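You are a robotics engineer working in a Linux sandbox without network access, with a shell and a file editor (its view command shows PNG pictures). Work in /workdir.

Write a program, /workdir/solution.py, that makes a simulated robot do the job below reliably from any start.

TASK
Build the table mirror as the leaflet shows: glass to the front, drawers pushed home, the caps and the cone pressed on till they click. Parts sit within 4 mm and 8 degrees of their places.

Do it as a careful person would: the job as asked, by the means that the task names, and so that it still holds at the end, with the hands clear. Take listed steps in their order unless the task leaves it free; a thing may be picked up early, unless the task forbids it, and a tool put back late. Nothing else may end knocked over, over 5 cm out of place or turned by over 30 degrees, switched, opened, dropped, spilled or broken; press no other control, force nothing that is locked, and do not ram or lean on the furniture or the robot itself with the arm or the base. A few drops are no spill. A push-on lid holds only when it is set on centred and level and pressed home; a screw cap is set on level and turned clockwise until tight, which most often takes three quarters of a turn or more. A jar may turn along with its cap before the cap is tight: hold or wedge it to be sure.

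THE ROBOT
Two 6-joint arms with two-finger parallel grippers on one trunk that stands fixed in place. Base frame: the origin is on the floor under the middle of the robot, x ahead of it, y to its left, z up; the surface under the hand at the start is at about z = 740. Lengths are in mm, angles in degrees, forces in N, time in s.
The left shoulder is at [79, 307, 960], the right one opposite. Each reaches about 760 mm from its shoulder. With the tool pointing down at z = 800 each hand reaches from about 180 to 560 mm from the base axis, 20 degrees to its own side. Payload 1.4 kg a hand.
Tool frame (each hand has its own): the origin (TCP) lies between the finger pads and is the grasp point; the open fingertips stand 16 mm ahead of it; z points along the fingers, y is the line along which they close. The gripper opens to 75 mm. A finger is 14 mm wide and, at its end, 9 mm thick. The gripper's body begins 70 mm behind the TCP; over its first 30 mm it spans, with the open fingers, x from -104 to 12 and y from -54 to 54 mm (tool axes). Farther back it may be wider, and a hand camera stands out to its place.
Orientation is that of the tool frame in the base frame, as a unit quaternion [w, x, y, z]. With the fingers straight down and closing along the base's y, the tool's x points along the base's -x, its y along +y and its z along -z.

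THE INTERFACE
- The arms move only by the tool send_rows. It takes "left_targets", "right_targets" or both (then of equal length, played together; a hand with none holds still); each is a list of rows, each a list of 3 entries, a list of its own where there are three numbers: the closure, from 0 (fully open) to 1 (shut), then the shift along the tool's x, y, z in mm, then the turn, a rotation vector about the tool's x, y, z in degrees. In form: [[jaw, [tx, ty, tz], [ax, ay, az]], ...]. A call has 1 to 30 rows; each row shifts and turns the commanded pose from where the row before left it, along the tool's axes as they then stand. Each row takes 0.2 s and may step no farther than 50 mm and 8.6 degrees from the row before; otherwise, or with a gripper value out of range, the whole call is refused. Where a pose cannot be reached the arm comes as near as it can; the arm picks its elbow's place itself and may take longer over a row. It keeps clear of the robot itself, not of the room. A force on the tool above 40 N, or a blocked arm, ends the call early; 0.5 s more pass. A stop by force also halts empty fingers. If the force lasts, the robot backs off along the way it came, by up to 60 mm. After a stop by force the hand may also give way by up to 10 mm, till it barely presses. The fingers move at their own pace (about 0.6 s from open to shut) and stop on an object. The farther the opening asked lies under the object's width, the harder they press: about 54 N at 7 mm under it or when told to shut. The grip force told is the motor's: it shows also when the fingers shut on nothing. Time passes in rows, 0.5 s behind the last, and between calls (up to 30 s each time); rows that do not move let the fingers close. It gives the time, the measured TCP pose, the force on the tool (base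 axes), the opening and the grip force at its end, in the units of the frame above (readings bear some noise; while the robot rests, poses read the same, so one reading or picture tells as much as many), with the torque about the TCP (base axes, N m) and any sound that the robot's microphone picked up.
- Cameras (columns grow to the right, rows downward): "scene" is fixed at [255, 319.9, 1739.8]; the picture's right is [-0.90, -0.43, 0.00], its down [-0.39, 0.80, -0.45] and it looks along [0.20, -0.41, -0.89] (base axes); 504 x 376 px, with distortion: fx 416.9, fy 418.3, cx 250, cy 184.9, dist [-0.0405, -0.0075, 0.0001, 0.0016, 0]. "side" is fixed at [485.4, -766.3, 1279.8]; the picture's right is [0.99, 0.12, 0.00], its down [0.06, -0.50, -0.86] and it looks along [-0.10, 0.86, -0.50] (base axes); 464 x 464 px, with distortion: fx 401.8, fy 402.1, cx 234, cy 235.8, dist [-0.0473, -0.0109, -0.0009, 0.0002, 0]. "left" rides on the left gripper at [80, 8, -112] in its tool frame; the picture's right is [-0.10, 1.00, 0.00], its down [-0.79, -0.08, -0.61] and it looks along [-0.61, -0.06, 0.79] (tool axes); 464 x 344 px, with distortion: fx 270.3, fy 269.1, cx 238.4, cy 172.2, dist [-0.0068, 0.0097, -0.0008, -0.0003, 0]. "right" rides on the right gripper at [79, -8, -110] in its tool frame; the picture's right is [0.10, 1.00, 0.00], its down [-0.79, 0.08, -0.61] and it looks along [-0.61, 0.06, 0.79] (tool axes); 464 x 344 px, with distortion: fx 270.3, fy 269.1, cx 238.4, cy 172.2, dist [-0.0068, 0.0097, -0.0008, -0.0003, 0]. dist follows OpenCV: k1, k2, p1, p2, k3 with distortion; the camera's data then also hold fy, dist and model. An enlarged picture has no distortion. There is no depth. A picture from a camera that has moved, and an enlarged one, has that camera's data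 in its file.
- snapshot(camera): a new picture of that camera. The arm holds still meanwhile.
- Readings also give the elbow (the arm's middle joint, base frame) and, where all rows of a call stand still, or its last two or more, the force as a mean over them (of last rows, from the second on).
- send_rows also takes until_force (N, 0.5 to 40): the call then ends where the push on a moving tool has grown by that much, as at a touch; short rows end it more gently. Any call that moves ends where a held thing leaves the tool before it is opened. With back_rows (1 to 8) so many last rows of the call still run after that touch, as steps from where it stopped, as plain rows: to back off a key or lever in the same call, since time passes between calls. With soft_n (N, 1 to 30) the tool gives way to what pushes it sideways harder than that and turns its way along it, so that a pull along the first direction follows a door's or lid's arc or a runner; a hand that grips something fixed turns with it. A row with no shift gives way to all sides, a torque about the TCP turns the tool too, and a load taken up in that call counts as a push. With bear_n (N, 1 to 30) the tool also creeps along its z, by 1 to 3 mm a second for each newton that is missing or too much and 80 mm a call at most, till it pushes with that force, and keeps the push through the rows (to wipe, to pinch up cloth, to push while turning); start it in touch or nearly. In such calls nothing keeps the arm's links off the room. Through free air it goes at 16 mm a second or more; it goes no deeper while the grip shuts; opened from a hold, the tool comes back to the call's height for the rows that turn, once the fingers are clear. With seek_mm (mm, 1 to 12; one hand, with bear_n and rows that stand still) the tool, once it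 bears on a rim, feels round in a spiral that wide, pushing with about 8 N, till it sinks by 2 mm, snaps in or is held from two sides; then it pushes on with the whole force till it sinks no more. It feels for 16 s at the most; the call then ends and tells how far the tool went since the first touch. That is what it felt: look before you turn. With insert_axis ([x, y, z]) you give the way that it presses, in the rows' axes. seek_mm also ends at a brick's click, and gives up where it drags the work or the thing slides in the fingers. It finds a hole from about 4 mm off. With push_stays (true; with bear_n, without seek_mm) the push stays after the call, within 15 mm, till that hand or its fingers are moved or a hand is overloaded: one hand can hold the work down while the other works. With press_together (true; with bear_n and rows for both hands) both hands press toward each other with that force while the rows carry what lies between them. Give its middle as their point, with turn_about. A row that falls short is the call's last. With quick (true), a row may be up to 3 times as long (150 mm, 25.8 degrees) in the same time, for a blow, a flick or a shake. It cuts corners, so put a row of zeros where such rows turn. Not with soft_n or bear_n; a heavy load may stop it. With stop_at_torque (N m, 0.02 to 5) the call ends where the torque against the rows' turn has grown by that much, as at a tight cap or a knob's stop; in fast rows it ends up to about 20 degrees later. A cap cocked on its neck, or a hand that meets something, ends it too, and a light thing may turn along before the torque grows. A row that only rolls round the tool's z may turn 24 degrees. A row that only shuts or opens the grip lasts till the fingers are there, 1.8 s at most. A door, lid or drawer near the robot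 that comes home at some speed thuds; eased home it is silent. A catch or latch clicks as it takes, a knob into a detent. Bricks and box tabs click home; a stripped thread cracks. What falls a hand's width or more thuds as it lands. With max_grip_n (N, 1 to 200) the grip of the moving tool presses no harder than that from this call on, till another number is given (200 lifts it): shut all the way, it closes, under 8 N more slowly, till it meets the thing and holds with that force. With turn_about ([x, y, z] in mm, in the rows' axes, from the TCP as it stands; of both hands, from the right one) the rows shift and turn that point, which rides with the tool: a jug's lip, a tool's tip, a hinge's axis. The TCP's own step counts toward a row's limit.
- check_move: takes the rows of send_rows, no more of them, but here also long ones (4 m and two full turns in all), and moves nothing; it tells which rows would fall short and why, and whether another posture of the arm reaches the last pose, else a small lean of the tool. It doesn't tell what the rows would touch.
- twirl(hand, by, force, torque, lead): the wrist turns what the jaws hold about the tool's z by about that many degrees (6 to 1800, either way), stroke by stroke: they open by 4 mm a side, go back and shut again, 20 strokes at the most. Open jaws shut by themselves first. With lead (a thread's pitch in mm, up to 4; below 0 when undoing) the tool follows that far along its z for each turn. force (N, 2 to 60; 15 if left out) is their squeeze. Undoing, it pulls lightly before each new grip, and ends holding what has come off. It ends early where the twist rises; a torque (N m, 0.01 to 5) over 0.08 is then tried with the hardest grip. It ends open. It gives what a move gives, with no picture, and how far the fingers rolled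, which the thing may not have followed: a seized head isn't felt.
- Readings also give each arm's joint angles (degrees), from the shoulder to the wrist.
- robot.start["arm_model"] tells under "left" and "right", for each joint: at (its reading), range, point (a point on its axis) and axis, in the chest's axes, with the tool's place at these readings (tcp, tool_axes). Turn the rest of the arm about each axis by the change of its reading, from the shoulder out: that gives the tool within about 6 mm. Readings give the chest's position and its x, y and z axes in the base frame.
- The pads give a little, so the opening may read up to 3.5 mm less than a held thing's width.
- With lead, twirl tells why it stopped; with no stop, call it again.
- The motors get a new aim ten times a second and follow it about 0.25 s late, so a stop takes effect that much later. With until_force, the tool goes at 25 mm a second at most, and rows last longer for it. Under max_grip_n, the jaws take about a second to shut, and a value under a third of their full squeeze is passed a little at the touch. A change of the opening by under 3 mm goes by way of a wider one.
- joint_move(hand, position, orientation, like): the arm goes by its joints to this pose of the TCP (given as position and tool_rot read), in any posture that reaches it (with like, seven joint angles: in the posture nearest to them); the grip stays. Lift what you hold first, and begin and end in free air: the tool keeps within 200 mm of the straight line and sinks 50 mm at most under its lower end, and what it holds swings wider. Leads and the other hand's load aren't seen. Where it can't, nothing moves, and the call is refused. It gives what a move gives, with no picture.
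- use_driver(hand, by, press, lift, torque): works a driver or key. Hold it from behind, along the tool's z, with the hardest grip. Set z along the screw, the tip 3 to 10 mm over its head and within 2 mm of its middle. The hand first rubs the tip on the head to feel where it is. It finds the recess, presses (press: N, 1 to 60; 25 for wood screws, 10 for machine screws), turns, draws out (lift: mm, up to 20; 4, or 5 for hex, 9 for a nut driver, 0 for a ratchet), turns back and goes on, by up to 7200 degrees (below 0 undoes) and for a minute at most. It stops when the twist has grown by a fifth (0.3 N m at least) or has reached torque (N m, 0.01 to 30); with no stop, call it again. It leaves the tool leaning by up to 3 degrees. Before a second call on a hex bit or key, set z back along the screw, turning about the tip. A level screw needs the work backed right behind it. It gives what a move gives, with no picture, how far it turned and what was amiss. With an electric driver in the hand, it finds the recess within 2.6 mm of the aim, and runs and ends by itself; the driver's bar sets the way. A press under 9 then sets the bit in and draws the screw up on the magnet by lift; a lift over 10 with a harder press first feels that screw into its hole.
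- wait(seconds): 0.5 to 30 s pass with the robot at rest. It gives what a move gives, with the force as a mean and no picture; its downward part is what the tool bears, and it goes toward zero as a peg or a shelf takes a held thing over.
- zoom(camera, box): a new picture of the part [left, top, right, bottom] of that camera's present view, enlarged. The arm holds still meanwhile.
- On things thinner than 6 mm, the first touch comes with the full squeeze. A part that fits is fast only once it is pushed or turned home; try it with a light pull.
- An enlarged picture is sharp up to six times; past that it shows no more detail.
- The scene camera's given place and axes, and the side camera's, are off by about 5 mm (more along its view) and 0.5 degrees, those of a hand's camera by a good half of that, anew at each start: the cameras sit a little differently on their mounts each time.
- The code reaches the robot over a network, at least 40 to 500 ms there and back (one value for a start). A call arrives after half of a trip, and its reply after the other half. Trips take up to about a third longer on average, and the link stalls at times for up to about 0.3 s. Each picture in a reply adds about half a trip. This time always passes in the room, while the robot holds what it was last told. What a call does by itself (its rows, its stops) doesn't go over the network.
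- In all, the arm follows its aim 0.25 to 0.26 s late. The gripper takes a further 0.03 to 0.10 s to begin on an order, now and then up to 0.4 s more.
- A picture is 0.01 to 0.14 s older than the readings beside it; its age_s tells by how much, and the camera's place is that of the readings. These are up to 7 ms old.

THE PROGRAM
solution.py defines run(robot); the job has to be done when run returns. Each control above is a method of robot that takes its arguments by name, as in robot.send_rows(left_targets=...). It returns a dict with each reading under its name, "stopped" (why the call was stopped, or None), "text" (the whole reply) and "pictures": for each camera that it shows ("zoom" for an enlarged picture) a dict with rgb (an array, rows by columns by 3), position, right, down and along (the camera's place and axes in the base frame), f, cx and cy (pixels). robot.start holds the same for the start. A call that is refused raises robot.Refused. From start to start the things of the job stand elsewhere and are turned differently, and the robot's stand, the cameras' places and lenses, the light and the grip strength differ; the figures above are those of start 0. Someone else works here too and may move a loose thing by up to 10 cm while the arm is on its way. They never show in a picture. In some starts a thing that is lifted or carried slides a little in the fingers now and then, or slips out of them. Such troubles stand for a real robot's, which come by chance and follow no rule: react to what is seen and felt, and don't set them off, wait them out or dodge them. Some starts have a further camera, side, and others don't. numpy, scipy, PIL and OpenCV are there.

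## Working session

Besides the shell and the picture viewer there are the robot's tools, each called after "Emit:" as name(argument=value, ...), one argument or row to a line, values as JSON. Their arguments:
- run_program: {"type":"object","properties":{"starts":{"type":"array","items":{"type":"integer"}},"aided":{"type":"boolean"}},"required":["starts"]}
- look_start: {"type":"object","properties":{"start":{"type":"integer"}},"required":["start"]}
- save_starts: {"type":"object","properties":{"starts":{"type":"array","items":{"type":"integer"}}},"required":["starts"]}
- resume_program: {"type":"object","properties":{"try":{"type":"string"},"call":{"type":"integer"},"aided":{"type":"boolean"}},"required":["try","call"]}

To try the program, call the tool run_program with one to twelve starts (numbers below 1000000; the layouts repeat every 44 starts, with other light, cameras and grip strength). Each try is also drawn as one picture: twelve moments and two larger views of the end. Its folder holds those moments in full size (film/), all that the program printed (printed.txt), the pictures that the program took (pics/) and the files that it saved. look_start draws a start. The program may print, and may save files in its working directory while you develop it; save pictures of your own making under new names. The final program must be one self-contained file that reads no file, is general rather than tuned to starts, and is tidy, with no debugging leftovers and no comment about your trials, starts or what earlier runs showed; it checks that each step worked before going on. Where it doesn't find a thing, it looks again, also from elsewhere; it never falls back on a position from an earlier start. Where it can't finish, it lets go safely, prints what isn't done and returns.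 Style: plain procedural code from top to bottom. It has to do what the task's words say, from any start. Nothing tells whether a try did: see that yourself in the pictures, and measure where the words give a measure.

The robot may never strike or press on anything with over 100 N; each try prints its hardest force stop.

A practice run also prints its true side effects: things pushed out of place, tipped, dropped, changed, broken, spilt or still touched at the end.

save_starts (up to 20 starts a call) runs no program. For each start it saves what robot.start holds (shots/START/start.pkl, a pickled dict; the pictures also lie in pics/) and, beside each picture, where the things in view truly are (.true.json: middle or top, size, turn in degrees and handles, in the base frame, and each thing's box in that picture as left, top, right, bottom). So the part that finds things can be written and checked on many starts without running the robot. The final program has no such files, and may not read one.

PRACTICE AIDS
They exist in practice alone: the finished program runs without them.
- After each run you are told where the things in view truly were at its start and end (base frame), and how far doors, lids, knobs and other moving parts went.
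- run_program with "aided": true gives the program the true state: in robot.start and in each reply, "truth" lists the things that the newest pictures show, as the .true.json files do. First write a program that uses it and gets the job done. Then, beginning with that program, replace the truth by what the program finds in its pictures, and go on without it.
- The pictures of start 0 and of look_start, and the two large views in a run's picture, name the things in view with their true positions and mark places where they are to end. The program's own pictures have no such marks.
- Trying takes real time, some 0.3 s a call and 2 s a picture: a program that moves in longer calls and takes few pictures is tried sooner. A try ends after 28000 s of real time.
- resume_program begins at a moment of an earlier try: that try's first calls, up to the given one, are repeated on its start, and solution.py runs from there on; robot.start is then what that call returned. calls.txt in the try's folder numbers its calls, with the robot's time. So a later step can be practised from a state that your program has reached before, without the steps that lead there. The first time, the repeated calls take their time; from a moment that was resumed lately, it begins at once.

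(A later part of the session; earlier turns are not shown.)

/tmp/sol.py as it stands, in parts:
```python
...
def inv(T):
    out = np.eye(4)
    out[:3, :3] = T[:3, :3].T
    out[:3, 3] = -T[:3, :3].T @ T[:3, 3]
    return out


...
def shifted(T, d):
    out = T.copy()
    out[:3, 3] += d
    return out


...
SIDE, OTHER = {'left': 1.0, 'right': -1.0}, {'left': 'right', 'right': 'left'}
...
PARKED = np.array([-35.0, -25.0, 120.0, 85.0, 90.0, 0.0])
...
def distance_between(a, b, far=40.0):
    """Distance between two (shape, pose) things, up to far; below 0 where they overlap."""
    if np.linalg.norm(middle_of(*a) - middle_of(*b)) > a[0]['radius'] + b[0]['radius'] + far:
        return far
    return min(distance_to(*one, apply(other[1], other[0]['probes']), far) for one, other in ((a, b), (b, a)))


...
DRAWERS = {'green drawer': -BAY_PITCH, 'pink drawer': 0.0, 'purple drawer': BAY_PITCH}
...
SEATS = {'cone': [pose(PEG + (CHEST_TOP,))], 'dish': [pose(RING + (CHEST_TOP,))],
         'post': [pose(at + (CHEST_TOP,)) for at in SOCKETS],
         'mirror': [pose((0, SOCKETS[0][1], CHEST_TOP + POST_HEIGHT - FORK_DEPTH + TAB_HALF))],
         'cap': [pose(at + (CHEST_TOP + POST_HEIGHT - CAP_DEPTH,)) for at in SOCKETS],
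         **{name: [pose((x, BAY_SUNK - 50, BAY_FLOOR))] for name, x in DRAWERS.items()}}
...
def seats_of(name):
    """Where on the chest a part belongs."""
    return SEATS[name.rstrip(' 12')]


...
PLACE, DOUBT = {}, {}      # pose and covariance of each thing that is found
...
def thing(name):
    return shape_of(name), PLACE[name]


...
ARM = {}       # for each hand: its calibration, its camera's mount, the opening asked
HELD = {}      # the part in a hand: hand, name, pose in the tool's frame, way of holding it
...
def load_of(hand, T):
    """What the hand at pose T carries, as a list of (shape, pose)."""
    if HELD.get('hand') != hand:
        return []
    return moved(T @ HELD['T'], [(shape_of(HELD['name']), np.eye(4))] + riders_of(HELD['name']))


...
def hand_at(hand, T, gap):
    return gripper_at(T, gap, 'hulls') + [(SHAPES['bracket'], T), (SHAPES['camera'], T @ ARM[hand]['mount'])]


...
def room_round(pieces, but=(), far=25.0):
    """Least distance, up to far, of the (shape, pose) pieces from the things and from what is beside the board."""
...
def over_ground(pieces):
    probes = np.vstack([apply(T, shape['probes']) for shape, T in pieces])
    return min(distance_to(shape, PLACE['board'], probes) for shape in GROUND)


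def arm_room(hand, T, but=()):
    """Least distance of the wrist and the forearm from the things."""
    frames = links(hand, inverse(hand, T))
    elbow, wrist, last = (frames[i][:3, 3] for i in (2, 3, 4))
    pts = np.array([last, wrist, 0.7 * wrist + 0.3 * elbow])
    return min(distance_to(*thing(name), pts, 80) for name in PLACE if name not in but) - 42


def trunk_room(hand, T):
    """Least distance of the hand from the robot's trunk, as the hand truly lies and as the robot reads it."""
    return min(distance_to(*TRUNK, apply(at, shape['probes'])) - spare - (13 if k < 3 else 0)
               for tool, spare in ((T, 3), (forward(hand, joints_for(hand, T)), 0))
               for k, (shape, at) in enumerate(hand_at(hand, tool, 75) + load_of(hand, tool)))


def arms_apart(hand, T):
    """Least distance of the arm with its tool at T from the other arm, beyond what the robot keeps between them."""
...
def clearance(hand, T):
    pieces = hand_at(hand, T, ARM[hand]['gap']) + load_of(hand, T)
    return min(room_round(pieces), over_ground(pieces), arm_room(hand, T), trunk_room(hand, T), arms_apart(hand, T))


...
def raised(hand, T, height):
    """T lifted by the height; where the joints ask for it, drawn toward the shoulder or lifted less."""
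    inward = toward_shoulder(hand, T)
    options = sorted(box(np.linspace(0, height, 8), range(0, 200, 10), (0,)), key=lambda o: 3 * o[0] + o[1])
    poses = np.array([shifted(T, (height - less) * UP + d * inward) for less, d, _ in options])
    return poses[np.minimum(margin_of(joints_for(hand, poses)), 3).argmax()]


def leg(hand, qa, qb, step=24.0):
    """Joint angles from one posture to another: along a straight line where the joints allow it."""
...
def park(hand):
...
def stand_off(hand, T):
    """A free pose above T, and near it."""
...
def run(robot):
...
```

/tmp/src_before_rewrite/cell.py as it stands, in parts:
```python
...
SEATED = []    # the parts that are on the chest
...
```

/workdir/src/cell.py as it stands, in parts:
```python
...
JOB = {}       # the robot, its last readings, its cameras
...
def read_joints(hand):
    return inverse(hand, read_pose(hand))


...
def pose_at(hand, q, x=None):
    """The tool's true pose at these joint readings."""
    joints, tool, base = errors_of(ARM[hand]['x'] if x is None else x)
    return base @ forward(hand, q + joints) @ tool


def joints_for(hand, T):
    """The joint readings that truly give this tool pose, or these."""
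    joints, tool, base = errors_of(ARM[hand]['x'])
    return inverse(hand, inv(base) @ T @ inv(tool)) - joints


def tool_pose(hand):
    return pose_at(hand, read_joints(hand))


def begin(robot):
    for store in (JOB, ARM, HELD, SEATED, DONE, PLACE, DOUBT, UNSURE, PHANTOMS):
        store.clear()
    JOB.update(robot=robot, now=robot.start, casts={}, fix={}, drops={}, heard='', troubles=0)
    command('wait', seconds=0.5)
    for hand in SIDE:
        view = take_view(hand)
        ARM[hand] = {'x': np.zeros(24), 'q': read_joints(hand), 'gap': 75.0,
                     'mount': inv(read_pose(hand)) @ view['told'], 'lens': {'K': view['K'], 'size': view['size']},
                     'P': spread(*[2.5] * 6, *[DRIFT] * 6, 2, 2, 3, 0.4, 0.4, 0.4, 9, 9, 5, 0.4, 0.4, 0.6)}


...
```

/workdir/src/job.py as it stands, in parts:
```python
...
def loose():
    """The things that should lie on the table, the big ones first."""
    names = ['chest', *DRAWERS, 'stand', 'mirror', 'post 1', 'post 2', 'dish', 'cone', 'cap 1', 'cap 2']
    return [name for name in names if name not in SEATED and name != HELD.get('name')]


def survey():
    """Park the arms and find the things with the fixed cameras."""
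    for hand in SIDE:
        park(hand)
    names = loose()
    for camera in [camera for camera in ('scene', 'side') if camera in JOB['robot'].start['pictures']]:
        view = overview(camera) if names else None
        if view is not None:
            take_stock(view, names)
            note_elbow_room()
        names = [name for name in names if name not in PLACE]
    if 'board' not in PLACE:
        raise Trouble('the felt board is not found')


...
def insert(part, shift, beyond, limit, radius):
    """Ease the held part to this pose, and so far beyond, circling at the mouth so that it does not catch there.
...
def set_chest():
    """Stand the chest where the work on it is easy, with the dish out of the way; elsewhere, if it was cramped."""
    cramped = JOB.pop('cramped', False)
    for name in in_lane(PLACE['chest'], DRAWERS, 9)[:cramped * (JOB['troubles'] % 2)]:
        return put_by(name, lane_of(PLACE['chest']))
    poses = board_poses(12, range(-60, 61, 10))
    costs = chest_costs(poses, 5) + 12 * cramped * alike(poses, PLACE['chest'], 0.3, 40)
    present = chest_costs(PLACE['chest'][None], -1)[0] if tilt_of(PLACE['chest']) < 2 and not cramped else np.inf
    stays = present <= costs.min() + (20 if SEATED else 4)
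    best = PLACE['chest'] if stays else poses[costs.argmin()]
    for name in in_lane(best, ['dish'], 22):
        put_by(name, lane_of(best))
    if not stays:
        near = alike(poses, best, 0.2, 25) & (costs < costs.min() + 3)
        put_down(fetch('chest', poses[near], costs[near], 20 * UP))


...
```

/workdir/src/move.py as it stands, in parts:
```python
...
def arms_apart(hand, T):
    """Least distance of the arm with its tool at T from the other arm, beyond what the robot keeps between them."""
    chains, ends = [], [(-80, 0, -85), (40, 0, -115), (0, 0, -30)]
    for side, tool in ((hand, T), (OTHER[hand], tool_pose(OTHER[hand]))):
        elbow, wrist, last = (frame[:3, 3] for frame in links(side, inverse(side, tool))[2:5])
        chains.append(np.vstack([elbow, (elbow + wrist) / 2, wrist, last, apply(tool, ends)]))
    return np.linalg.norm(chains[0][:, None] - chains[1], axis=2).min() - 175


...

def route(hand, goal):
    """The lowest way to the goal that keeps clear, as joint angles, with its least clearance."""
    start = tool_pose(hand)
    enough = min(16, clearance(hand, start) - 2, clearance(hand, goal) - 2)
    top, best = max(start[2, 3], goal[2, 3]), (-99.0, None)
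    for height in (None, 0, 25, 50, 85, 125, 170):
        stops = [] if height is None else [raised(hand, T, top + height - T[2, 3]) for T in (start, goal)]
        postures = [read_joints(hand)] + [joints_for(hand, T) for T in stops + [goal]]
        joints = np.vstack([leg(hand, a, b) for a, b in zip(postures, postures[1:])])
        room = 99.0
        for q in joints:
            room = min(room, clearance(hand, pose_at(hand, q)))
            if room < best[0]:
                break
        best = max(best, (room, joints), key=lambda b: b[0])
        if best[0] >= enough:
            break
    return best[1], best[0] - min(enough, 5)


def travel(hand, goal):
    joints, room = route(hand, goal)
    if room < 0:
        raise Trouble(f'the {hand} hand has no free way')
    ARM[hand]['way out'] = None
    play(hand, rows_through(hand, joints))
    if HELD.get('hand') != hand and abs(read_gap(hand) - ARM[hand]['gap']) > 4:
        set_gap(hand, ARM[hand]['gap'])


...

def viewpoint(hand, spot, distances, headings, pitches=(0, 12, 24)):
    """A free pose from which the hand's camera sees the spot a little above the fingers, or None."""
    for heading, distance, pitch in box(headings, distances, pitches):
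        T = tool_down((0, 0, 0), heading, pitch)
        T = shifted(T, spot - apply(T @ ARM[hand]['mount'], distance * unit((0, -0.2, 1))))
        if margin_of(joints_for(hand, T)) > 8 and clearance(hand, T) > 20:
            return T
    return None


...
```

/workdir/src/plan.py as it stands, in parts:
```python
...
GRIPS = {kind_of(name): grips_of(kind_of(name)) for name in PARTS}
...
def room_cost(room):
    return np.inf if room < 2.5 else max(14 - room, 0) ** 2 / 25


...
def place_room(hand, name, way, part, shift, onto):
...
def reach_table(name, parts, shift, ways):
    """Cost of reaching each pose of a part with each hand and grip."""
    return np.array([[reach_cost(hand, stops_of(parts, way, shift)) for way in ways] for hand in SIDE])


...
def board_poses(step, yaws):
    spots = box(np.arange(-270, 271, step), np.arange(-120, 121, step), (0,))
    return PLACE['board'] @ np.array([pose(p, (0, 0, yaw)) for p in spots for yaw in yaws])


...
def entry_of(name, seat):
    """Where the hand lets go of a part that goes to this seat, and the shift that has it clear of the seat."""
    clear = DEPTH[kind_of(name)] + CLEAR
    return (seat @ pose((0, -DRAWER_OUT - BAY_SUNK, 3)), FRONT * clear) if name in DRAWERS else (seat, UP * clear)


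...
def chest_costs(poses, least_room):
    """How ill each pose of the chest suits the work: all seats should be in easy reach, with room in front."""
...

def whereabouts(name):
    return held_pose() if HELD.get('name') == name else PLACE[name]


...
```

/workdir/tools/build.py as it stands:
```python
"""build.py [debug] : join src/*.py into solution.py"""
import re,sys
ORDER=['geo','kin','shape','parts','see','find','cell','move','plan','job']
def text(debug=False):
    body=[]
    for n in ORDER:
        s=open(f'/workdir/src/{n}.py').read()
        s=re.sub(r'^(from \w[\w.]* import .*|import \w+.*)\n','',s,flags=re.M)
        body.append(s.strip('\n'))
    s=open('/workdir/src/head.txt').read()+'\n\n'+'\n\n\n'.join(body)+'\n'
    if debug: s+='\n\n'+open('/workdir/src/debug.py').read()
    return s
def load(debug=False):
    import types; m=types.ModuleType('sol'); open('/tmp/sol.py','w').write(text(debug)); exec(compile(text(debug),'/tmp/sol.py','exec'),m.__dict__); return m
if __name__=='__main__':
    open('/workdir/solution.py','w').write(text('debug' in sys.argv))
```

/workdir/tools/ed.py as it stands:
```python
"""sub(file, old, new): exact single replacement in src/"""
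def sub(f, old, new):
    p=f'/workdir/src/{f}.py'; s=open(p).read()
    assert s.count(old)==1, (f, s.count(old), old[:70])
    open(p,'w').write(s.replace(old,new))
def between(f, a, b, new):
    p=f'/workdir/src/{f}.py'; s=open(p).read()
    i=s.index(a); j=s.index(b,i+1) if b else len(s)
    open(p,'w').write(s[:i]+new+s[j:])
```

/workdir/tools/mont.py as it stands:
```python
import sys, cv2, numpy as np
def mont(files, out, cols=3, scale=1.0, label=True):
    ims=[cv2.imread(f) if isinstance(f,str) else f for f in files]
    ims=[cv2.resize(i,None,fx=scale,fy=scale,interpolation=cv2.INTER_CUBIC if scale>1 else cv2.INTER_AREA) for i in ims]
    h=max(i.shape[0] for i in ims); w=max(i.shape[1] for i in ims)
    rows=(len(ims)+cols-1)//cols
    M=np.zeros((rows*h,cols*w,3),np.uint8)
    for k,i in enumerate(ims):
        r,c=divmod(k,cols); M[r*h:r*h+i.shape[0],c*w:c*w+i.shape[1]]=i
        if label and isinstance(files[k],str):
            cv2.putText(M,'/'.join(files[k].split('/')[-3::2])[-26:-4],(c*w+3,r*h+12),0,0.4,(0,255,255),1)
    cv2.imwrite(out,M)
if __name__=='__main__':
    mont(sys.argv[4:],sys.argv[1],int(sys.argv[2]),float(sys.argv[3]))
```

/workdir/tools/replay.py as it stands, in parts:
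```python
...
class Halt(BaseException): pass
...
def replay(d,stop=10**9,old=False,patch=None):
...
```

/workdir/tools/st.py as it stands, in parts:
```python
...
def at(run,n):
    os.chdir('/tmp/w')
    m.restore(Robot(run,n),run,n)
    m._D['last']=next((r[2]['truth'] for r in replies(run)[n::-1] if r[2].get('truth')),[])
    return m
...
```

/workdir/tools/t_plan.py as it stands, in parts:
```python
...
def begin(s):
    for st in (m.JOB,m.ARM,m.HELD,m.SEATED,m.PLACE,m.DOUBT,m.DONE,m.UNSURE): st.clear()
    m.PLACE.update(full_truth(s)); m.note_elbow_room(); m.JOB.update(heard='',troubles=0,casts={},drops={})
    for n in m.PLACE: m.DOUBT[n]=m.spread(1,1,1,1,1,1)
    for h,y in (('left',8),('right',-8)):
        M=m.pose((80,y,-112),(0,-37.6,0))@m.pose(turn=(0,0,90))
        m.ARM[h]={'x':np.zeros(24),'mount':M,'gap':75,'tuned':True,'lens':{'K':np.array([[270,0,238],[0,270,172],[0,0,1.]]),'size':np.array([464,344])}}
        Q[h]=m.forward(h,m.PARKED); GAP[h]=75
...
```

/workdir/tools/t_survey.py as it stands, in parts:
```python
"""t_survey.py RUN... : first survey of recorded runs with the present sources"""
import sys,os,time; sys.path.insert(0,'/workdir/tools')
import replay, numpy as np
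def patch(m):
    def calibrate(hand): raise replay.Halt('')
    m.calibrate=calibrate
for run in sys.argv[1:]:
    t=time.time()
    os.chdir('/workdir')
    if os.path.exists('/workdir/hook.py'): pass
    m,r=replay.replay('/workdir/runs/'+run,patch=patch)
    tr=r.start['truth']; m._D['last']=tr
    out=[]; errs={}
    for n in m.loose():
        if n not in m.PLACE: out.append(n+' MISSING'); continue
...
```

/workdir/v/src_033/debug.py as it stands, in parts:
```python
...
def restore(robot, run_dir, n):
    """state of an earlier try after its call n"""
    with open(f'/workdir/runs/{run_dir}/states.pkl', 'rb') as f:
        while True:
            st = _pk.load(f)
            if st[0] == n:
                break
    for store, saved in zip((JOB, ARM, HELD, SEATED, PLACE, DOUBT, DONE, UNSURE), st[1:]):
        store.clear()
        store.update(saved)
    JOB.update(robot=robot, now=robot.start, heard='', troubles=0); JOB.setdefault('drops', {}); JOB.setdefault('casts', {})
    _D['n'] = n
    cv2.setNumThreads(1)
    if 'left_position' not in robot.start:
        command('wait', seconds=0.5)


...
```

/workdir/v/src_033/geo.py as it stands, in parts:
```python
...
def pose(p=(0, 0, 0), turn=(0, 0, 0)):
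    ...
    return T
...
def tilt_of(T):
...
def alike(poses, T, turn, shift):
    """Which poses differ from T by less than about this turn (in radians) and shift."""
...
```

```bash
cd /workdir; cat > /tmp/e.py <<'E'
import sys; sys.path.insert(0,'tools')
from ed import *
between('move','def route','def travel','''def bends(hand, start, goal):
    """Postures by way of which to go from one pose to another: none, then ever higher ones, then with the arm folded."""
    yield []
    for height in max(start[2, 3], goal[2, 3]) + np.array([0, 25, 50, 85, 125, 170]):
        yield [joints_for(hand, raised(hand, T, height - T[2, 3])) for T in (start, goal)]
    yield [np.r_[joints_for(hand, T)[0], PARKED[1:5], joints_for(hand, T)[5]] for T in (start, goal)]


def route(hand, goal):
    """The lowest way to the goal that keeps clear, as joint angles, with its least clearance."""
    start, best = tool_pose(hand), (-999.0, None)
    enough = min(16, clearance(hand, start) - 2, clearance(hand, goal) - 2)
    for between in bends(hand, start, goal):
        postures = [read_joints(hand), *between, joints_for(hand, goal)]
        joints = np.vstack([leg(hand, a, b) for a, b in zip(postures, postures[1:])])
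        room = 99.0
        for q in joints:
            room = min(room, clearance(hand, pose_at(hand, q)))
            if room < best[0]:
                break
        best = max(best, (room, joints), key=lambda b: b[0])
        if best[0] >= enough:
            break
    return best[1], best[0] - min(enough, 5)


''')
sub('move',"    return np.linalg.norm(chains[0][:, None] - chains[1], axis=2).min() - 175","    room = np.linalg.norm(chains[0][:, None] - chains[1], axis=2).min() - 175\n    return max(room, 6 + room / 25)")
sub('move','''"""Least distance of the arm with its tool at T from the other arm, beyond what the robot keeps between them."""''',
'''"""Least distance of the arm with its tool at T from the other arm, beyond what the robot by itself keeps between them."""''')
sub('move','''def viewpoint(''','''def park_both():
    """Park the hands, first the one that has the freer way."""
    for hand in sorted(SIDE, key=lambda hand: -route(hand, pose_at(hand, PARKED))[1]) if 'board' in PLACE else SIDE:
        park(hand)


def viewpoint(''')
sub('job','''    for hand in SIDE:
        park(hand)
    names = loose()''','''    park_both()
    names = loose()''')
sub('job','''            for hand in SIDE:
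                park(hand)
            print''','''            park_both()
            print''')
sub('plan','def whereabouts(name):','''def crowding(chest):
    """What the stand and the small parts add to the cost of bringing the drawers to a chest at this pose."""
    places, total = dict(PLACE), 0
    for name in ['dish', *DRAWERS, *SEATED]:
        PLACE.pop(name, None)
    PLACE['chest'], ways = chest, [way for way in GRIPS['drawer'] if way['seats']]
    for name in [name for name in DRAWERS if name not in SEATED]:
        entry, shift = entry_of(name, seats_of(name)[0])
        goal, shift, best = chest @ entry, chest[:3, :3] @ shift, 60
        costs = reach_table(name, goal[None], shift, ways)[..., 0] + [way['cost'] for way in ways]
        for h, w in zip(*np.unravel_index(np.argsort(costs, axis=None), costs.shape)):
            if costs[h, w] < best - 0.5:
                best = min(best, costs[h, w] + room_cost(place_room(list(SIDE)[h], name, ways[w], goal, shift, ['chest'])))
        total += best - min(costs.min(), 60)
    PLACE.update(places)
    return total


def chest_places():
    """Poses for the chest on the board, with their costs; the places that have proved cramped cost more."""
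    poses = board_poses(12, range(-60, 61, 10))
    costs = chest_costs(poses, 5) + sum(12 * alike(poses, cramped, 0.3, 40) for cramped in JOB['cramped at'])
    asked = np.zeros(len(poses), bool)
    for _ in range(25):
        if asked[costs.argmin()]:
            break
        near = alike(poses, poses[costs.argmin()], 0.1, 18) & ~asked
        costs[near] += crowding(poses[costs.argmin()])
        asked |= near
    return poses[asked], costs[asked]


def whereabouts(name):''')
between('job',"    poses = board_poses(12, range(-60, 61, 10))","    stays = present",'''    JOB['cramped at'] += [PLACE['chest']] * cramped
    poses, costs = chest_places()
    present = np.inf if tilt_of(PLACE['chest']) > 2 or cramped else chest_costs(PLACE['chest'][None], -1)[0] + crowding(PLACE['chest'])
''')
sub('cell',"heard='', troubles=0)","heard='', troubles=0, **{'cramped at': []})")
E
python3 /tmp/e.py; sed -i "s/\*\*{'cramped at': \[\]}/tight=[]/" src/cell.py; sed -i "s/JOB\['cramped at'\]/JOB['tight']/" src/job.py src/plan.py; sed -i "s/casts={},drops={})/casts={},drops={},tight=[])/" tools/t_plan.py; sed -i "s/JOB.setdefault('drops', {});/JOB.setdefault('drops', {}); JOB.setdefault('tight', []);/" src/debug.py; sed -n '/^def alike/,/^def /p' src/geo.py; export OMP_NUM_THREADS=1; (python3 tools/t_plan.py 22 21 0 > /tmp/p1.txt & python3 tools/t_plan.py 25 16 17 > /tmp/p2.txt; wait); cut -c1-700 /tmp/p1.txt /tmp/p2.txt
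```

```text
def alike(poses, T, turn, shift):
    """Which poses differ from T by less than about this turn (in radians) and shift."""
    return np.abs((poses - T)[..., :3, :] / (turn, turn, turn, shift)).max(axis=(-1, -2)) < 1


def blend(A, B, s):
22 dish:Lp12c1 > ches:Rp12c29 >@(394,-101,-90) pink:Lp12c9 /r[-.3,.0] purp:Rp0c9 > purp:Rp12c7 /l[.3,.0] gree:Lp-12c7 > gree:Lp12c7 /r[-.3,.0] cone:Rp12c1 dish:Lp12c0 post:Rp24c0 post:Rp24c0 mirr:Rp30l0c0 cap :Rp-5c1 cap :Rp12c1 [The mirror is built.] 24s n486
21 dish:Lp12c2 > ches:Lp12c20 >@(378,69,-144) purp:Lp15c9 > purp:Lp12c8 /l[-.0,.3] pink:Lp30c0 /l[.3,.4] gree:Lp15c1 > gree:Lp30c0 /l[-.3,.4] cone:Rp-5c3 dish:Lp12c0 post:Lp24c0 post:Rp24c0 mirr:Rp30l0c0 cap :Lp-5c1 cap :Lp-12c1 [The mirror is built.] 27s n486
0 dish:Lp12c2 > ches:Rp12c5 >@(448,-86,-129) purp:Lp30c1 /l[.3,.4] gree:Lp30c0 /r[-.6,.2] pink:Lp30c2 /r[-.6,.2] cone:Rp12c0 dish:Lp22c0 post:Rp24c0 post:Rp24c0 mirr:Rp15l5c2 cap :Rp37c1 cap :Rp22c0 [The mirror is built.] 17s n434
25 dish:Lp12c1 > ches:Rp12c14 >@(387,-90,-150) pink:Lp24c2 /r[-.3,.2] purp:Lp0c1 > purp:Lp30c1 /r[-.0,.3] gree:Lp15c1 > gree:Lp30c0 /l[-.3,.4] cone:Rp12c0 dish:Lp12c0 post:Rp24c0 post:Rp24c0 mirr:Rp15l0c0 cap :Rp12c0 cap :Rp12c0 [The mirror is built.] 17s n487
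16 dish:Rp22c5 > ches:Rp12c27 >@(397,39,-90) pink:Lp12c7 /r[-.3,.0] purp:Lp-12c8 > purp:Rp12c7 /l[.3,.0] gree:Lp-12c8 > gree:Lp12c7 /r[-.3,.0] cone:Rp-12c9 dish:Lp12c0 post:Lp24c0 post:Rp24c0 mirr:Rp30l0c0 cap :Rp-12c1 cap :Lp-12c1 [Trouble: the left hand has no free way] [The mirror is built.] 29s n487
17 dish:Rp12c6 > ches:Lp24c5 >@(428,-48,-140) purp:Lp30c2 /l[.3,.4] pink:Lp30c0 /l[-.3,.4] gree:Lp42c1 /l[.0,.8] cone:Rp12c0 dish:Rp12c0 post:Rp24c0 post:Rp24c0 mirr:Rp15l5c1 cap :Rp37c1 cap :Rp22c1 [The mirror is built.] 21s n435
```

```bash
cd /workdir; cat > /tmp/a.py <<'E'
import sys; sys.path.insert(0,'/workdir/tools')
from t_plan import *
_t=m.travel
def travel(hand,goal):
    joints,room=m.route(hand,goal)
    if room<0:
        start=m.tool_pose(hand)
        print(hand,start[:3,3].round(),m.read_joints(hand).round(),goal[:3,3].round(),m.joints_for(hand,goal).round(),m.clearance(hand,start),m.clearance(hand,goal))
        for b in m.bends(hand,start,goal):
            P=[m.read_joints(hand),*b,m.joints_for(hand,goal)]
            J=np.vstack([m.leg(hand,a,c) for a,c in zip(P,P[1:])])
            c=[m.clearance(hand,m.pose_at(hand,q)) for q in J]; k=int(np.argmin(c)); T=m.pose_at(hand,J[k])
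            pieces=m.hand_at(hand,T,m.ARM[hand]['gap'])+m.load_of(hand,T)
            print(k,len(J),T[:3,3].round(),np.round([m.room_round(pieces),m.over_ground(pieces),m.arm_room(hand,T),m.trunk_room(hand,T),m.arms_apart(hand,T)],1),[n for n in m.PLACE if n!='board' and min(m.distance_between(p,m.thing(n)) for p in pieces)<5])
        raise SystemExit
    _t(hand,goal)
m.travel=travel
m.run(int(sys.argv[1]))
E
export OMP_NUM_THREADS=1; python3 /tmp/a.py 16; cat > /tmp/b.py <<'E'
import sys; sys.path.insert(0,'/workdir/tools')
from st import *
m=at('033_start21',472); hand='left'
goal=m.stand_off(hand,m.shifted(m.PLACE['chest']@m.SEATS['cap'][0],22*m.UP)@m.pose(turn=(0,0,0))@m.inv(m.HELD['T']))
print(m.tool_pose(hand)[:3,3],m.read_joints(hand),m.clearance(hand,m.tool_pose(hand)))
start=m.tool_pose(hand)
for h in (10,20,40,60,90,130,200):
    T=m.raised(hand,start,h); pieces=m.hand_at(hand,T,m.ARM[hand]['gap'])+m.load_of(hand,T)
    print(h,T[:3,3].round(),np.round([m.room_round(pieces),m.over_ground(pieces),m.arm_room(hand,T),m.trunk_room(hand,T),m.arms_apart(hand,T)],1))
E
python3 /tmp/b.py
```

```text
left [ 223. -190.  787.] [63. 65. 52. 63. 78. 93.] [424. 114. 984.] [16. 29. 70. 81. 78. 91.] 15.159613631892597 24.0
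10 18 [345.  -4. 908.] [ -8.5  40.   38.   24.  218.8] ['mirror']
4 25 [ 208. -147.  886.] [25.  40.  38.   1.  40.8] []
4 26 [ 204. -134.  888.] [25.  40.  38.  -1.1 52.9] []
3 26 [ 209. -148.  872.] [25.  40.  38.   1.3 41.7] []
4 26 [ 208. -147.  888.] [25.  40.  38.   1.  40.6] []
4 27 [ 203. -130.  883.] [25.  40.  38.  -4.5 56.4] []
3 25 [ 209. -148.  871.] [25.  40.  38.   1.3 41.9] []
5 45 [180. -81. 857.] [ 25.   40.   38.  -27.  102.5] []
[ 239.8 -100.6  785.6] [59.1 59.4 62.5 62.3 80.6 55.6] 16.283707986176594
10 [ 240. -101.  796.] [ 16.3  29.4  31.4  24.  124.2]
20 [ 240. -101.  806.] [ 18.   39.4  31.4  24.  120.5]
40 [ 240. -101.  826.] [ 21.8  40.   31.4  24.  114. ]
60 [ 240. -101.  846.] [ 21.8  40.   38.   24.  108.8]
90 [ 240. -101.  876.] [ 23.   40.   38.   24.  103.4]
130 [232. -82. 916.] [ 24.8  40.   38.   24.  111.9]
200 [199.  -9. 986.] [ 25.  40.  38.  24. 145.]
```

```bash
cd /workdir; cat > /tmp/e.py <<'E'
import sys; sys.path.insert(0,'tools')
from ed import *
sub('move','''        yield [joints_for(hand, raised(hand, T, height - T[2, 3])) for T in (start, goal)]
''','''        up, down = ([raised(hand, T, lift) for lift in sorted({min(height - T[2, 3], 75), height - T[2, 3]})] for T in (start, goal))
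        yield [joints_for(hand, T) for T in up + down[::-1]]
''')
E
python3 /tmp/e.py; export OMP_NUM_THREADS=1; python3 /tmp/a.py 16 & timeout 500 python3 tools/t_survey.py 032_start104 032_start60 032_start92 032_start94 | cut -c1-200; wait; cat > /tmp/b.py <<'E'
import sys; sys.path.insert(0,'/workdir/tools')
import replay, numpy as np, os
def patch(m):
    def calibrate(hand): raise replay.Halt('')
    m.calibrate=calibrate
for s in (26,23,20,24):
    os.chdir('/workdir')
    m,r=replay.replay(f'/workdir/runs/033_start{s}',patch=patch)
    print(s,{n[:4]:round(m.tilt_of(m.PLACE[n])) for n in m.PLACE})
E
python3 /tmp/b.py
```

```text
032_start104 5s [ 1. -1.] ches:2 gree:2 pink:3 purp:3 stan:1 mirr:2 post:1 post:0 dish:3t17 cone:1 cap :0 cap :0 mirror rel 0

032_start60 5s [4. 0.] ches:2 gree:12 pink:2 purp:3 stan:0 mirr:1 post:1t4 post:1t2 dish:2 cone:2 cap :2 cap :1 mirror rel 0

032_start92 4s [1. 1.] ches:1 gree:1 pink:1 purp:1 stan:1 mirr:2 post:2t4 post:2t2 dish:1t24 cone:0 cap :0 cap :1 mirror rel 0

032_start94 4s [ 1. -3.] ches:2 gree:3 pink:3 purp:2 stan:1 mirr:2 post:2t2 post:2 dish:1t17 cone:1 cap :0 cap :0 mirror rel 0

26 {'boar': 0, 'ches': 0, 'gree': 0, 'pink': 1, 'purp': 1, 'stan': 1, 'mirr': 1, 'post': 2, 'dish': 0, 'cone': 0, 'cap ': 0}

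23 {'boar': 0, 'ches': 2, 'gree': 1, 'pink': 0, 'purp': 0, 'stan': 0, 'mirr': 0, 'post': 2, 'dish': 0, 'cone': 0, 'cap ': 0}

20 {'boar': 0, 'ches': 0, 'gree': 1, 'pink': 1, 'purp': 0, 'stan': 0, 'mirr': 2, 'post': 2, 'dish': 7, 'cone': 0, 'cap ': 0}

24 {'boar': 0, 'ches': 0, 'gree': 1, 'pink': 0, 'purp': 1, 'stan': 0, 'mirr': 1, 'post': 1, 'dish': 0, 'cone': 1, 'cap ': 1}
```

```bash
cd /workdir; python3 tools/build.py debug; cp -r src v/src_034
```

```text
(no output)
```

Emit:
run_program(
  starts=[28,29,30,31,32,33,34,35],
)

```text
start 28: the program ran to its end; ended at 896 s after 557 calls; force stops 0; side effects: none; picture: runs/035_start28/film.png
truly, at the start (base frame, mm): cream drawer chest middle [386.0, 14.0, 785.0], turned 130.0 degrees; green mini drawer middle [299.0, 269.0, 765.0], turned -91.0 degrees; pink mini drawer middle [446.0, 267.0, 765.0], turned -91.0 degrees; purple mini drawer middle [298.0, 179.0, 765.0], turned -91.0 degrees; gold mirror post middle [376.0, -152.0, 805.0], turned -91.0 degrees; gold mirror post middle [375.0, -232.0, 805.0], turned -91.0 degrees; round pink mirror middle [465.0, -193.0, 812.0], turned -91.0 degrees; blue earring dish middle [428.0, 186.0, 756.0], turned -90.0 degrees; white post cap middle [276.0, -126.0, 759.0], turned -91.0 degrees; white post cap middle [266.0, -183.0, 759.0], turned 116.0 degrees; yellow ring cone middle [275.0, -246.0, 773.0], turned -91.0 degrees; green felt board middle [368.0, 13.0, 744.0], turned -91.0 degrees; folded lilac t-shirt middle [419.0, -484.0, 769.0], turned -89.0 degrees; folded lilac t-shirt middle [436.0, -479.0, 749.0], turned -91.0 degrees; wooden parts stand middle [420.0, -193.0, 781.0], turned -91.0 degrees
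truly, at the end (base frame, mm): cream drawer chest middle [393.0, 30.0, 785.0], turned -150.0 degrees; green mini drawer middle [445.0, 67.0, 777.0], turned -151.0 degrees; pink mini drawer middle [390.0, 36.0, 777.0], turned -151.0 degrees; purple mini drawer middle [334.0, 4.0, 777.0], turned -151.0 degrees; gold mirror post middle [471.0, 44.0, 853.0], turned -151.0 degrees; gold mirror post middle [342.0, -29.0, 853.0], turned -150.0 degrees; round pink mirror middle [405.0, 6.0, 885.0], turned -150.0 degrees; blue earring dish middle [419.0, 67.0, 808.0], turned -46.0 degrees; white post cap middle [342.0, -29.0, 910.0], turned -106.0 degrees; white post cap middle [471.0, 44.0, 910.0], turned -139.0 degrees; yellow ring cone middle [339.0, 24.0, 825.0], turned -61.0 degrees; folded lilac t-shirt middle [419.0, -484.0, 769.0], turned -89.0 degrees; folded lilac t-shirt middle [436.0, -479.0, 749.0], turned -91.0 degrees; wooden parts stand middle [420.0, -193.0, 781.0], turned -91.0 degrees; white washing basket middle [475.0, 490.0, 785.0], turned -180.0 degrees; lilac t-shirt middle [497.0, 498.0, 788.0]
Trouble: the post 1 has left the fingers
Trouble: not well seated: mirror
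The mirror is built.

start 29: the program ran to its end; ended at 1029 s after 597 calls; force stops 0; side effects: none; picture: runs/035_start29/film.png
truly, at the start (base frame, mm): cream drawer chest middle [477.0, -13.0, 781.0], turned -2.0 degrees; green mini drawer middle [313.0, 265.0, 765.0], turned -90.0 degrees; pink mini drawer middle [467.0, 241.0, 765.0], turned 75.0 degrees; purple mini drawer middle [313.0, 175.0, 765.0], turned -90.0 degrees; gold mirror post middle [395.0, -155.0, 805.0], turned -90.0 degrees; gold mirror post middle [395.0, -235.0, 805.0], turned -90.0 degrees; round pink mirror middle [485.0, -195.0, 812.0], turned -90.0 degrees; blue earring dish middle [551.0, 145.0, 752.0], turned 102.0 degrees; white post cap middle [295.0, -130.0, 759.0], turned -90.0 degrees; white post cap middle [295.0, -190.0, 759.0], turned -90.0 degrees; yellow ring cone middle [295.0, -250.0, 773.0], turned -90.0 degrees; wooden parts stand middle [440.0, -195.0, 781.0], turned -90.0 degrees; green felt board middle [385.0, 10.0, 744.0], turned -90.0 degrees; folded lilac t-shirt middle [419.0, -484.0, 769.0], turned -89.0 degrees; folded lilac t-shirt middle [436.0, -479.0, 749.0], turned -91.0 degrees
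truly, at the end (base frame, mm): cream drawer chest middle [471.0, 26.0, 785.0], turned -90.0 degrees; green mini drawer middle [464.0, 91.0, 777.0], turned -90.0 degrees; pink mini drawer middle [464.0, 26.0, 777.0], turned -91.0 degrees; purple mini drawer middle [464.0, -38.0, 777.0], turned -91.0 degrees; gold mirror post middle [498.0, 100.0, 853.0], turned -90.0 degrees; gold mirror post middle [497.0, -48.0, 853.0], turned -90.0 degrees; round pink mirror middle [498.0, 28.0, 885.0], turned -90.0 degrees; blue earring dish middle [452.0, 65.0, 808.0], turned 103.0 degrees; white post cap middle [497.0, -48.0, 910.0], turned -60.0 degrees; white post cap middle [498.0, 100.0, 910.0], turned -45.0 degrees; yellow ring cone middle [449.0, -24.0, 825.0], turned -146.0 degrees; folded lilac t-shirt middle [419.0, -484.0, 769.0], turned -89.0 degrees; folded lilac t-shirt middle [436.0, -479.0, 749.0], turned -91.0 degrees; white washing basket middle [475.0, 490.0, 785.0], turned 180.0 degrees; wooden parts stand middle [440.0, -195.0, 781.0], turned -90.0 degrees; lilac t-shirt middle [498.0, 498.0, 788.0]
Trouble: the pink drawer is not seen where it was
Trouble: the pink drawer has left the fingers
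Trouble: the cone has left the fingers
Trouble: the post 2 lies too far out for this grip
The mirror is built.

start 30: the program ran to its end; ended at 703 s after 493 calls; force stops 0; side effects: none; picture: runs/035_start30/film.png
truly, at the start (base frame, mm): cream drawer chest middle [464.0, -48.0, 785.0], turned 8.0 degrees; green mini drawer middle [445.0, 179.0, 765.0], turned -93.0 degrees; pink mini drawer middle [592.0, 170.0, 765.0], turned -93.0 degrees; purple mini drawer middle [440.0, 89.0, 765.0], turned -93.0 degrees; gold mirror post middle [502.0, -246.0, 805.0], turned -93.0 degrees; gold mirror post middle [497.0, -325.0, 805.0], turned -93.0 degrees; round pink mirror middle [589.0, -291.0, 812.0], turned -93.0 degrees; blue earring dish middle [637.0, -72.0, 756.0], turned 98.0 degrees; white post cap middle [414.0, -197.0, 759.0], turned -8.0 degrees; white post cap middle [400.0, -274.0, 759.0], turned -93.0 degrees; yellow ring cone middle [402.0, -343.0, 773.0], turned -46.0 degrees; wooden parts stand middle [544.0, -288.0, 781.0], turned -93.0 degrees; white washing basket middle [575.0, 390.0, 785.0], turned 180.0 degrees; lilac t-shirt middle [598.0, 398.0, 788.0]; green felt board middle [502.0, -80.0, 744.0], turned -93.0 degrees; folded lilac t-shirt middle [519.0, -584.0, 769.0], turned -89.0 degrees
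truly, at the end (base frame, mm): cream drawer chest middle [468.0, -73.0, 785.0], turned -93.0 degrees; green mini drawer middle [464.0, -9.0, 777.0], turned -92.0 degrees; pink mini drawer middle [460.0, -72.0, 777.0], turned -94.0 degrees; purple mini drawer middle [456.0, -137.0, 777.0], turned -93.0 degrees; gold mirror post middle [490.0, -149.0, 854.0], turned -93.0 degrees; gold mirror post middle [498.0, 0.0, 853.0], turned -93.0 degrees; round pink mirror middle [494.0, -74.0, 885.0], turned -93.0 degrees; blue earring dish middle [452.0, -32.0, 808.0], turned 35.0 degrees; white post cap middle [490.0, -149.0, 910.0], turned -26.0 degrees; white post cap middle [498.0, 0.0, 910.0], turned -22.0 degrees; yellow ring cone middle [443.0, -122.0, 825.0], turned -125.0 degrees
The mirror is built.

start 31: the program ran to its end; ended at 894 s after 516 calls; force stops 0; side effects: none; picture: runs/035_start31/film.png
truly, at the start (base frame, mm): cream drawer chest middle [566.0, 8.0, 785.0], turned -146.0 degrees; green mini drawer middle [434.0, 280.0, 765.0], turned -36.0 degrees; pink mini drawer middle [560.0, 265.0, 765.0], turned -90.0 degrees; purple mini drawer middle [413.0, 175.0, 765.0], turned -90.0 degrees; gold mirror post middle [495.0, -155.0, 805.0], turned -90.0 degrees; gold mirror post middle [495.0, -235.0, 805.0], turned -90.0 degrees; round pink mirror middle [585.0, -195.0, 812.0], turned -90.0 degrees; blue earring dish middle [404.0, -20.0, 756.0], turned -161.0 degrees; white post cap middle [395.0, -130.0, 759.0], turned -90.0 degrees; white post cap middle [395.0, -190.0, 759.0], turned -90.0 degrees; yellow ring cone middle [395.0, -250.0, 773.0], turned -90.0 degrees; wooden parts stand middle [540.0, -195.0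, 781.0], turned -90.0 degrees; green felt board middle [485.0, 10.0, 744.0], turned -90.0 degrees; folded lilac t-shirt middle [519.0, -484.0, 769.0], turned -89.0 degrees; folded lilac t-shirt middle [536.0, -479.0, 749.0], turned -91.0 degrees
truly, at the end (base frame, mm): cream drawer chest middle [486.0, 7.0, 785.0], turned -90.0 degrees; green mini drawer middle [476.0, 71.0, 777.0], turned -91.0 degrees; pink mini drawer middle [479.0, 8.0, 777.0], turned -90.0 degrees; purple mini drawer middle [479.0, -56.0, 777.0], turned -90.0 degrees; gold mirror post middle [512.0, -67.0, 854.0], turned -90.0 degrees; gold mirror post middle [512.0, 81.0, 853.0], turned -90.0 degrees; round pink mirror middle [512.0, 8.0, 885.0], turned -90.0 degrees; blue earring dish middle [466.0, 47.0, 808.0], turned -116.0 degrees; white post cap middle [512.0, -67.0, 910.0], turned -59.0 degrees; white post cap middle [512.0, 82.0, 910.0], turned -90.0 degrees; yellow ring cone middle [464.0, -43.0, 825.0], turned -166.0 degrees; folded lilac t-shirt middle [519.0, -484.0, 769.0], turned -89.0 degrees
Trouble: the chest lies too far out for this grip
Trouble: the post 1 is not seen where it was
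The mirror is built.

start 32: the program ran to its end; ended at 678 s after 445 calls; force stops 0; side effects: none; picture: runs/035_start32/film.png
truly, at the start (base frame, mm): cream drawer chest middle [370.0, -38.0, 785.0], turned -169.0 degrees; green mini drawer middle [375.0, 249.0, 765.0], turned -91.0 degrees; pink mini drawer middle [522.0, 247.0, 765.0], turned -91.0 degrees; purple mini drawer middle [374.0, 159.0, 765.0], turned -91.0 degrees; gold mirror post middle [452.0, -172.0, 805.0], turned -91.0 degrees; gold mirror post middle [451.0, -252.0, 805.0], turned -91.0 degrees; round pink mirror middle [542.0, -213.0, 812.0], turned -91.0 degrees; blue earring dish middle [532.0, -3.0, 756.0], turned 90.0 degrees; white post cap middle [353.0, -146.0, 759.0], turned -91.0 degrees; white post cap middle [350.0, -191.0, 759.0], turned 175.0 degrees; yellow ring cone middle [351.0, -266.0, 773.0], turned -91.0 degrees; wooden parts stand middle [497.0, -212.0, 781.0], turned -91.0 degrees; green felt board middle [444.0, -7.0, 744.0], turned -91.0 degrees; folded lilac t-shirt middle [469.0, -534.0, 769.0], turned -89.0 degrees; folded lilac t-shirt middle [486.0, -529.0, 749.0], turned -91.0 degrees
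truly, at the end (base frame, mm): cream drawer chest middle [469.0, -14.0, 785.0], turned -91.0 degrees; green mini drawer middle [463.0, 50.0, 777.0], turned -89.0 degrees; pink mini drawer middle [462.0, -14.0, 777.0], turned -92.0 degrees; purple mini drawer middle [462.0, -77.0, 777.0], turned -91.0 degrees; gold mirror post middle [495.0, -88.0, 853.0], turned -91.0 degrees; gold mirror post middle [496.0, 60.0, 853.0], turned -91.0 degrees; round pink mirror middle [496.0, -14.0, 885.0], turned -90.0 degrees; blue earring dish middle [450.0, 26.0, 808.0], turned -30.0 degrees; white post cap middle [495.0, -88.0, 910.0], turned -76.0 degrees; white post cap middle [496.0, 60.0, 910.0], turned -180.0 degrees; yellow ring cone middle [447.0, -64.0, 825.0], turned -166.0 degrees; folded lilac t-shirt middle [469.0, -534.0, 769.0], turned -89.0 degrees; folded lilac t-shirt middle [486.0, -529.0, 749.0], turned -91.0 degrees; white washing basket middle [525.0, 440.0, 785.0], turned 180.0 degrees
The mirror is built.

start 33: the program ran to its end; ended at 827 s after 508 calls; force stops 0; side effects: none; picture: runs/035_start33/film.png
truly, at the start (base frame, mm): cream drawer chest middle [496.0, -71.0, 785.0], turned 46.0 degrees; green mini drawer middle [399.0, 190.0, 765.0], turned -166.0 degrees; pink mini drawer middle [552.0, 175.0, 765.0], turned -89.0 degrees; purple mini drawer middle [408.0, 82.0, 765.0], turned -89.0 degrees; gold mirror post middle [497.0, -246.0, 805.0], turned -89.0 degrees; gold mirror post middle [499.0, -326.0, 805.0], turned -89.0 degrees; round pink mirror middle [588.0, -284.0, 812.0], turned -89.0 degrees; blue earring dish middle [640.0, -70.0, 754.0], turned -176.0 degrees; white post cap middle [397.0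, -224.0, 759.0], turned -89.0 degrees; white post cap middle [398.0, -284.0, 759.0], turned -89.0 degrees; yellow ring cone middle [408.0, -361.0, 773.0], turned 158.0 degrees; wooden parts stand middle [543.0, -285.0, 781.0], turned -89.0 degrees; white washing basket middle [575.0, 390.0, 785.0], turned 180.0 degrees; lilac t-shirt middle [598.0, 398.0, 788.0]; green felt board middle [483.0, -82.0, 744.0], turned -89.0 degrees; folded lilac t-shirt middle [519.0, -584.0, 769.0], turned -89.0 degrees
truly, at the end (base frame, mm): cream drawer chest middle [448.0, -101.0, 785.0], turned -129.0 degrees; green mini drawer middle [483.0, -46.0, 777.0], turned -130.0 degrees; pink mini drawer middle [443.0, -97.0, 777.0], turned -129.0 degrees; purple mini drawer middle [402.0, -146.0, 777.0], turned -130.0 degrees; gold mirror post middle [422.0, -175.0, 853.0], turned -129.0 degrees; gold mirror post middle [515.0, -60.0, 853.0], turned 51.0 degrees; round pink mirror middle [469.0, -118.0, 885.0], turned -129.0 degrees; blue earring dish middle [459.0, -58.0, 808.0], turned -180.0 degrees; white post cap middle [422.0, -175.0, 910.0], turned -113.0 degrees; white post cap middle [515.0, -60.0, 910.0], turned -53.0 degrees; yellow ring cone middle [400.0, -126.0, 825.0], turned 44.0 degrees
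The mirror is built.

start 34: the program ran to its end; ended at 1092 s after 754 calls; force stops 0; side effects: none; picture: runs/035_start34/film.png
truly, at the start (base frame, mm): cream drawer chest middle [563.0, 101.0, 785.0], turned -99.0 degrees; green mini drawer middle [411.0, 327.0, 765.0], turned -92.0 degrees; pink mini drawer middle [560.0, 296.0, 765.0], turned 29.0 degrees; purple mini drawer middle [415.0, 209.0, 765.0], turned 111.0 degrees; gold mirror post middle [479.0, -95.0, 805.0], turned -92.0 degrees; gold mirror post middle [476.0, -175.0, 805.0], turned -92.0 degrees; round pink mirror middle [568.0, -138.0, 812.0], turned -92.0 degrees; blue earring dish middle [345.0, 88.0, 756.0], turned 107.0 degrees; white post cap middle [399.0, -77.0, 759.0], turned 137.0 degrees; white post cap middle [378.0, -127.0, 759.0], turned -92.0 degrees; yellow ring cone middle [391.0, -187.0, 773.0], turned 163.0 degrees; folded lilac t-shirt middle [519.0, -434.0, 769.0], turned -89.0 degrees; folded lilac t-shirt middle [536.0, -429.0, 749.0], turned -91.0 degrees; white washing basket middle [575.0, 540.0, 785.0], turned 180.0 degrees; lilac t-shirt middle [598.0, 548.0, 788.0]
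truly, at the end (base frame, mm): cream drawer chest middle [465.0, 73.0, 785.0], turned -142.0 degrees; green mini drawer middle [512.0, 118.0, 777.0], turned -142.0 degrees; pink mini drawer middle [460.0, 78.0, 777.0], turned -143.0 degrees; purple mini drawer middle [410.0, 38.0, 777.0], turned -143.0 degrees; gold mirror post middle [539.0, 97.0, 853.0], turned 38.0 degrees; gold mirror post middle [422.0, 7.0, 853.0], turned -142.0 degrees; round pink mirror middle [480.0, 52.0, 885.0], turned -142.0 degrees; blue earring dish middle [484.0, 113.0, 808.0], turned 39.0 degrees; white post cap middle [422.0, 7.0, 910.0], turned 101.0 degrees; white post cap middle [539.0, 97.0, 910.0], turned -138.0 degrees; yellow ring cone middle [412.0, 59.0, 825.0], turned 174.0 degrees; folded lilac t-shirt middle [519.0, -434.0, 769.0], turned -89.0 degrees; folded lilac t-shirt middle [536.0, -429.0, 749.0], turned -91.0 degrees
Trouble: the green drawer is not seen where it was
Trouble: the cap 1 does not go into its seat
Trouble: not well seated: mirror
The mirror is built.

start 35: the program ran to its end; ended at 844 s after 557 calls; force stops 0; side effects: none; picture: runs/035_start35/film.png
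truly, at the start (base frame, mm): cream drawer chest middle [561.0, -132.0, 785.0], turned 3.0 degrees; green mini drawer middle [418.0, 119.0, 765.0], turned -91.0 degrees; pink mini drawer middle [565.0, 117.0, 765.0], turned -91.0 degrees; purple mini drawer middle [417.0, 29.0, 765.0], turned -91.0 degrees; gold mirror post middle [496.0, -302.0, 805.0], turned -91.0 degrees; gold mirror post middle [495.0, -382.0, 805.0], turned -91.0 degrees; round pink mirror middle [586.0, -343.0, 812.0], turned -91.0 degrees; blue earring dish middle [396.0, -166.0, 756.0], turned 58.0 degrees; white post cap middle [396.0, -276.0, 759.0], turned -91.0 degrees; white post cap middle [396.0, -336.0, 759.0], turned -91.0 degrees; yellow ring cone middle [391.0, -416.0, 773.0], turned -21.0 degrees; white washing basket middle [575.0, 340.0, 785.0], turned -180.0 degrees; lilac t-shirt middle [597.0, 348.0, 788.0]; folded lilac t-shirt middle [519.0, -634.0, 769.0], turned -89.0 degrees; folded lilac t-shirt middle [536.0, -629.0, 749.0], turned -91.0 degrees
truly, at the end (base frame, mm): cream drawer chest middle [478.0, -144.0, 785.0], turned -90.0 degrees; green mini drawer middle [472.0, -79.0, 777.0], turned -90.0 degrees; pink mini drawer middle [470.0, -143.0, 777.0], turned -91.0 degrees; purple mini drawer middle [470.0, -207.0, 777.0], turned -90.0 degrees; gold mirror post middle [504.0, -218.0, 853.0], turned 90.0 degrees; gold mirror post middle [505.0, -69.0, 853.0], turned 90.0 degrees; round pink mirror middle [504.0, -144.0, 885.0], turned -90.0 degrees; blue earring dish middle [460.0, -103.0, 808.0], turned -2.0 degrees; white post cap middle [504.0, -218.0, 910.0], turned -45.0 degrees; white post cap middle [505.0, -69.0, 910.0], turned -16.0 degrees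; yellow ring cone middle [456.0, -194.0, 825.0], turned -96.0 degrees
The mirror is built.
```

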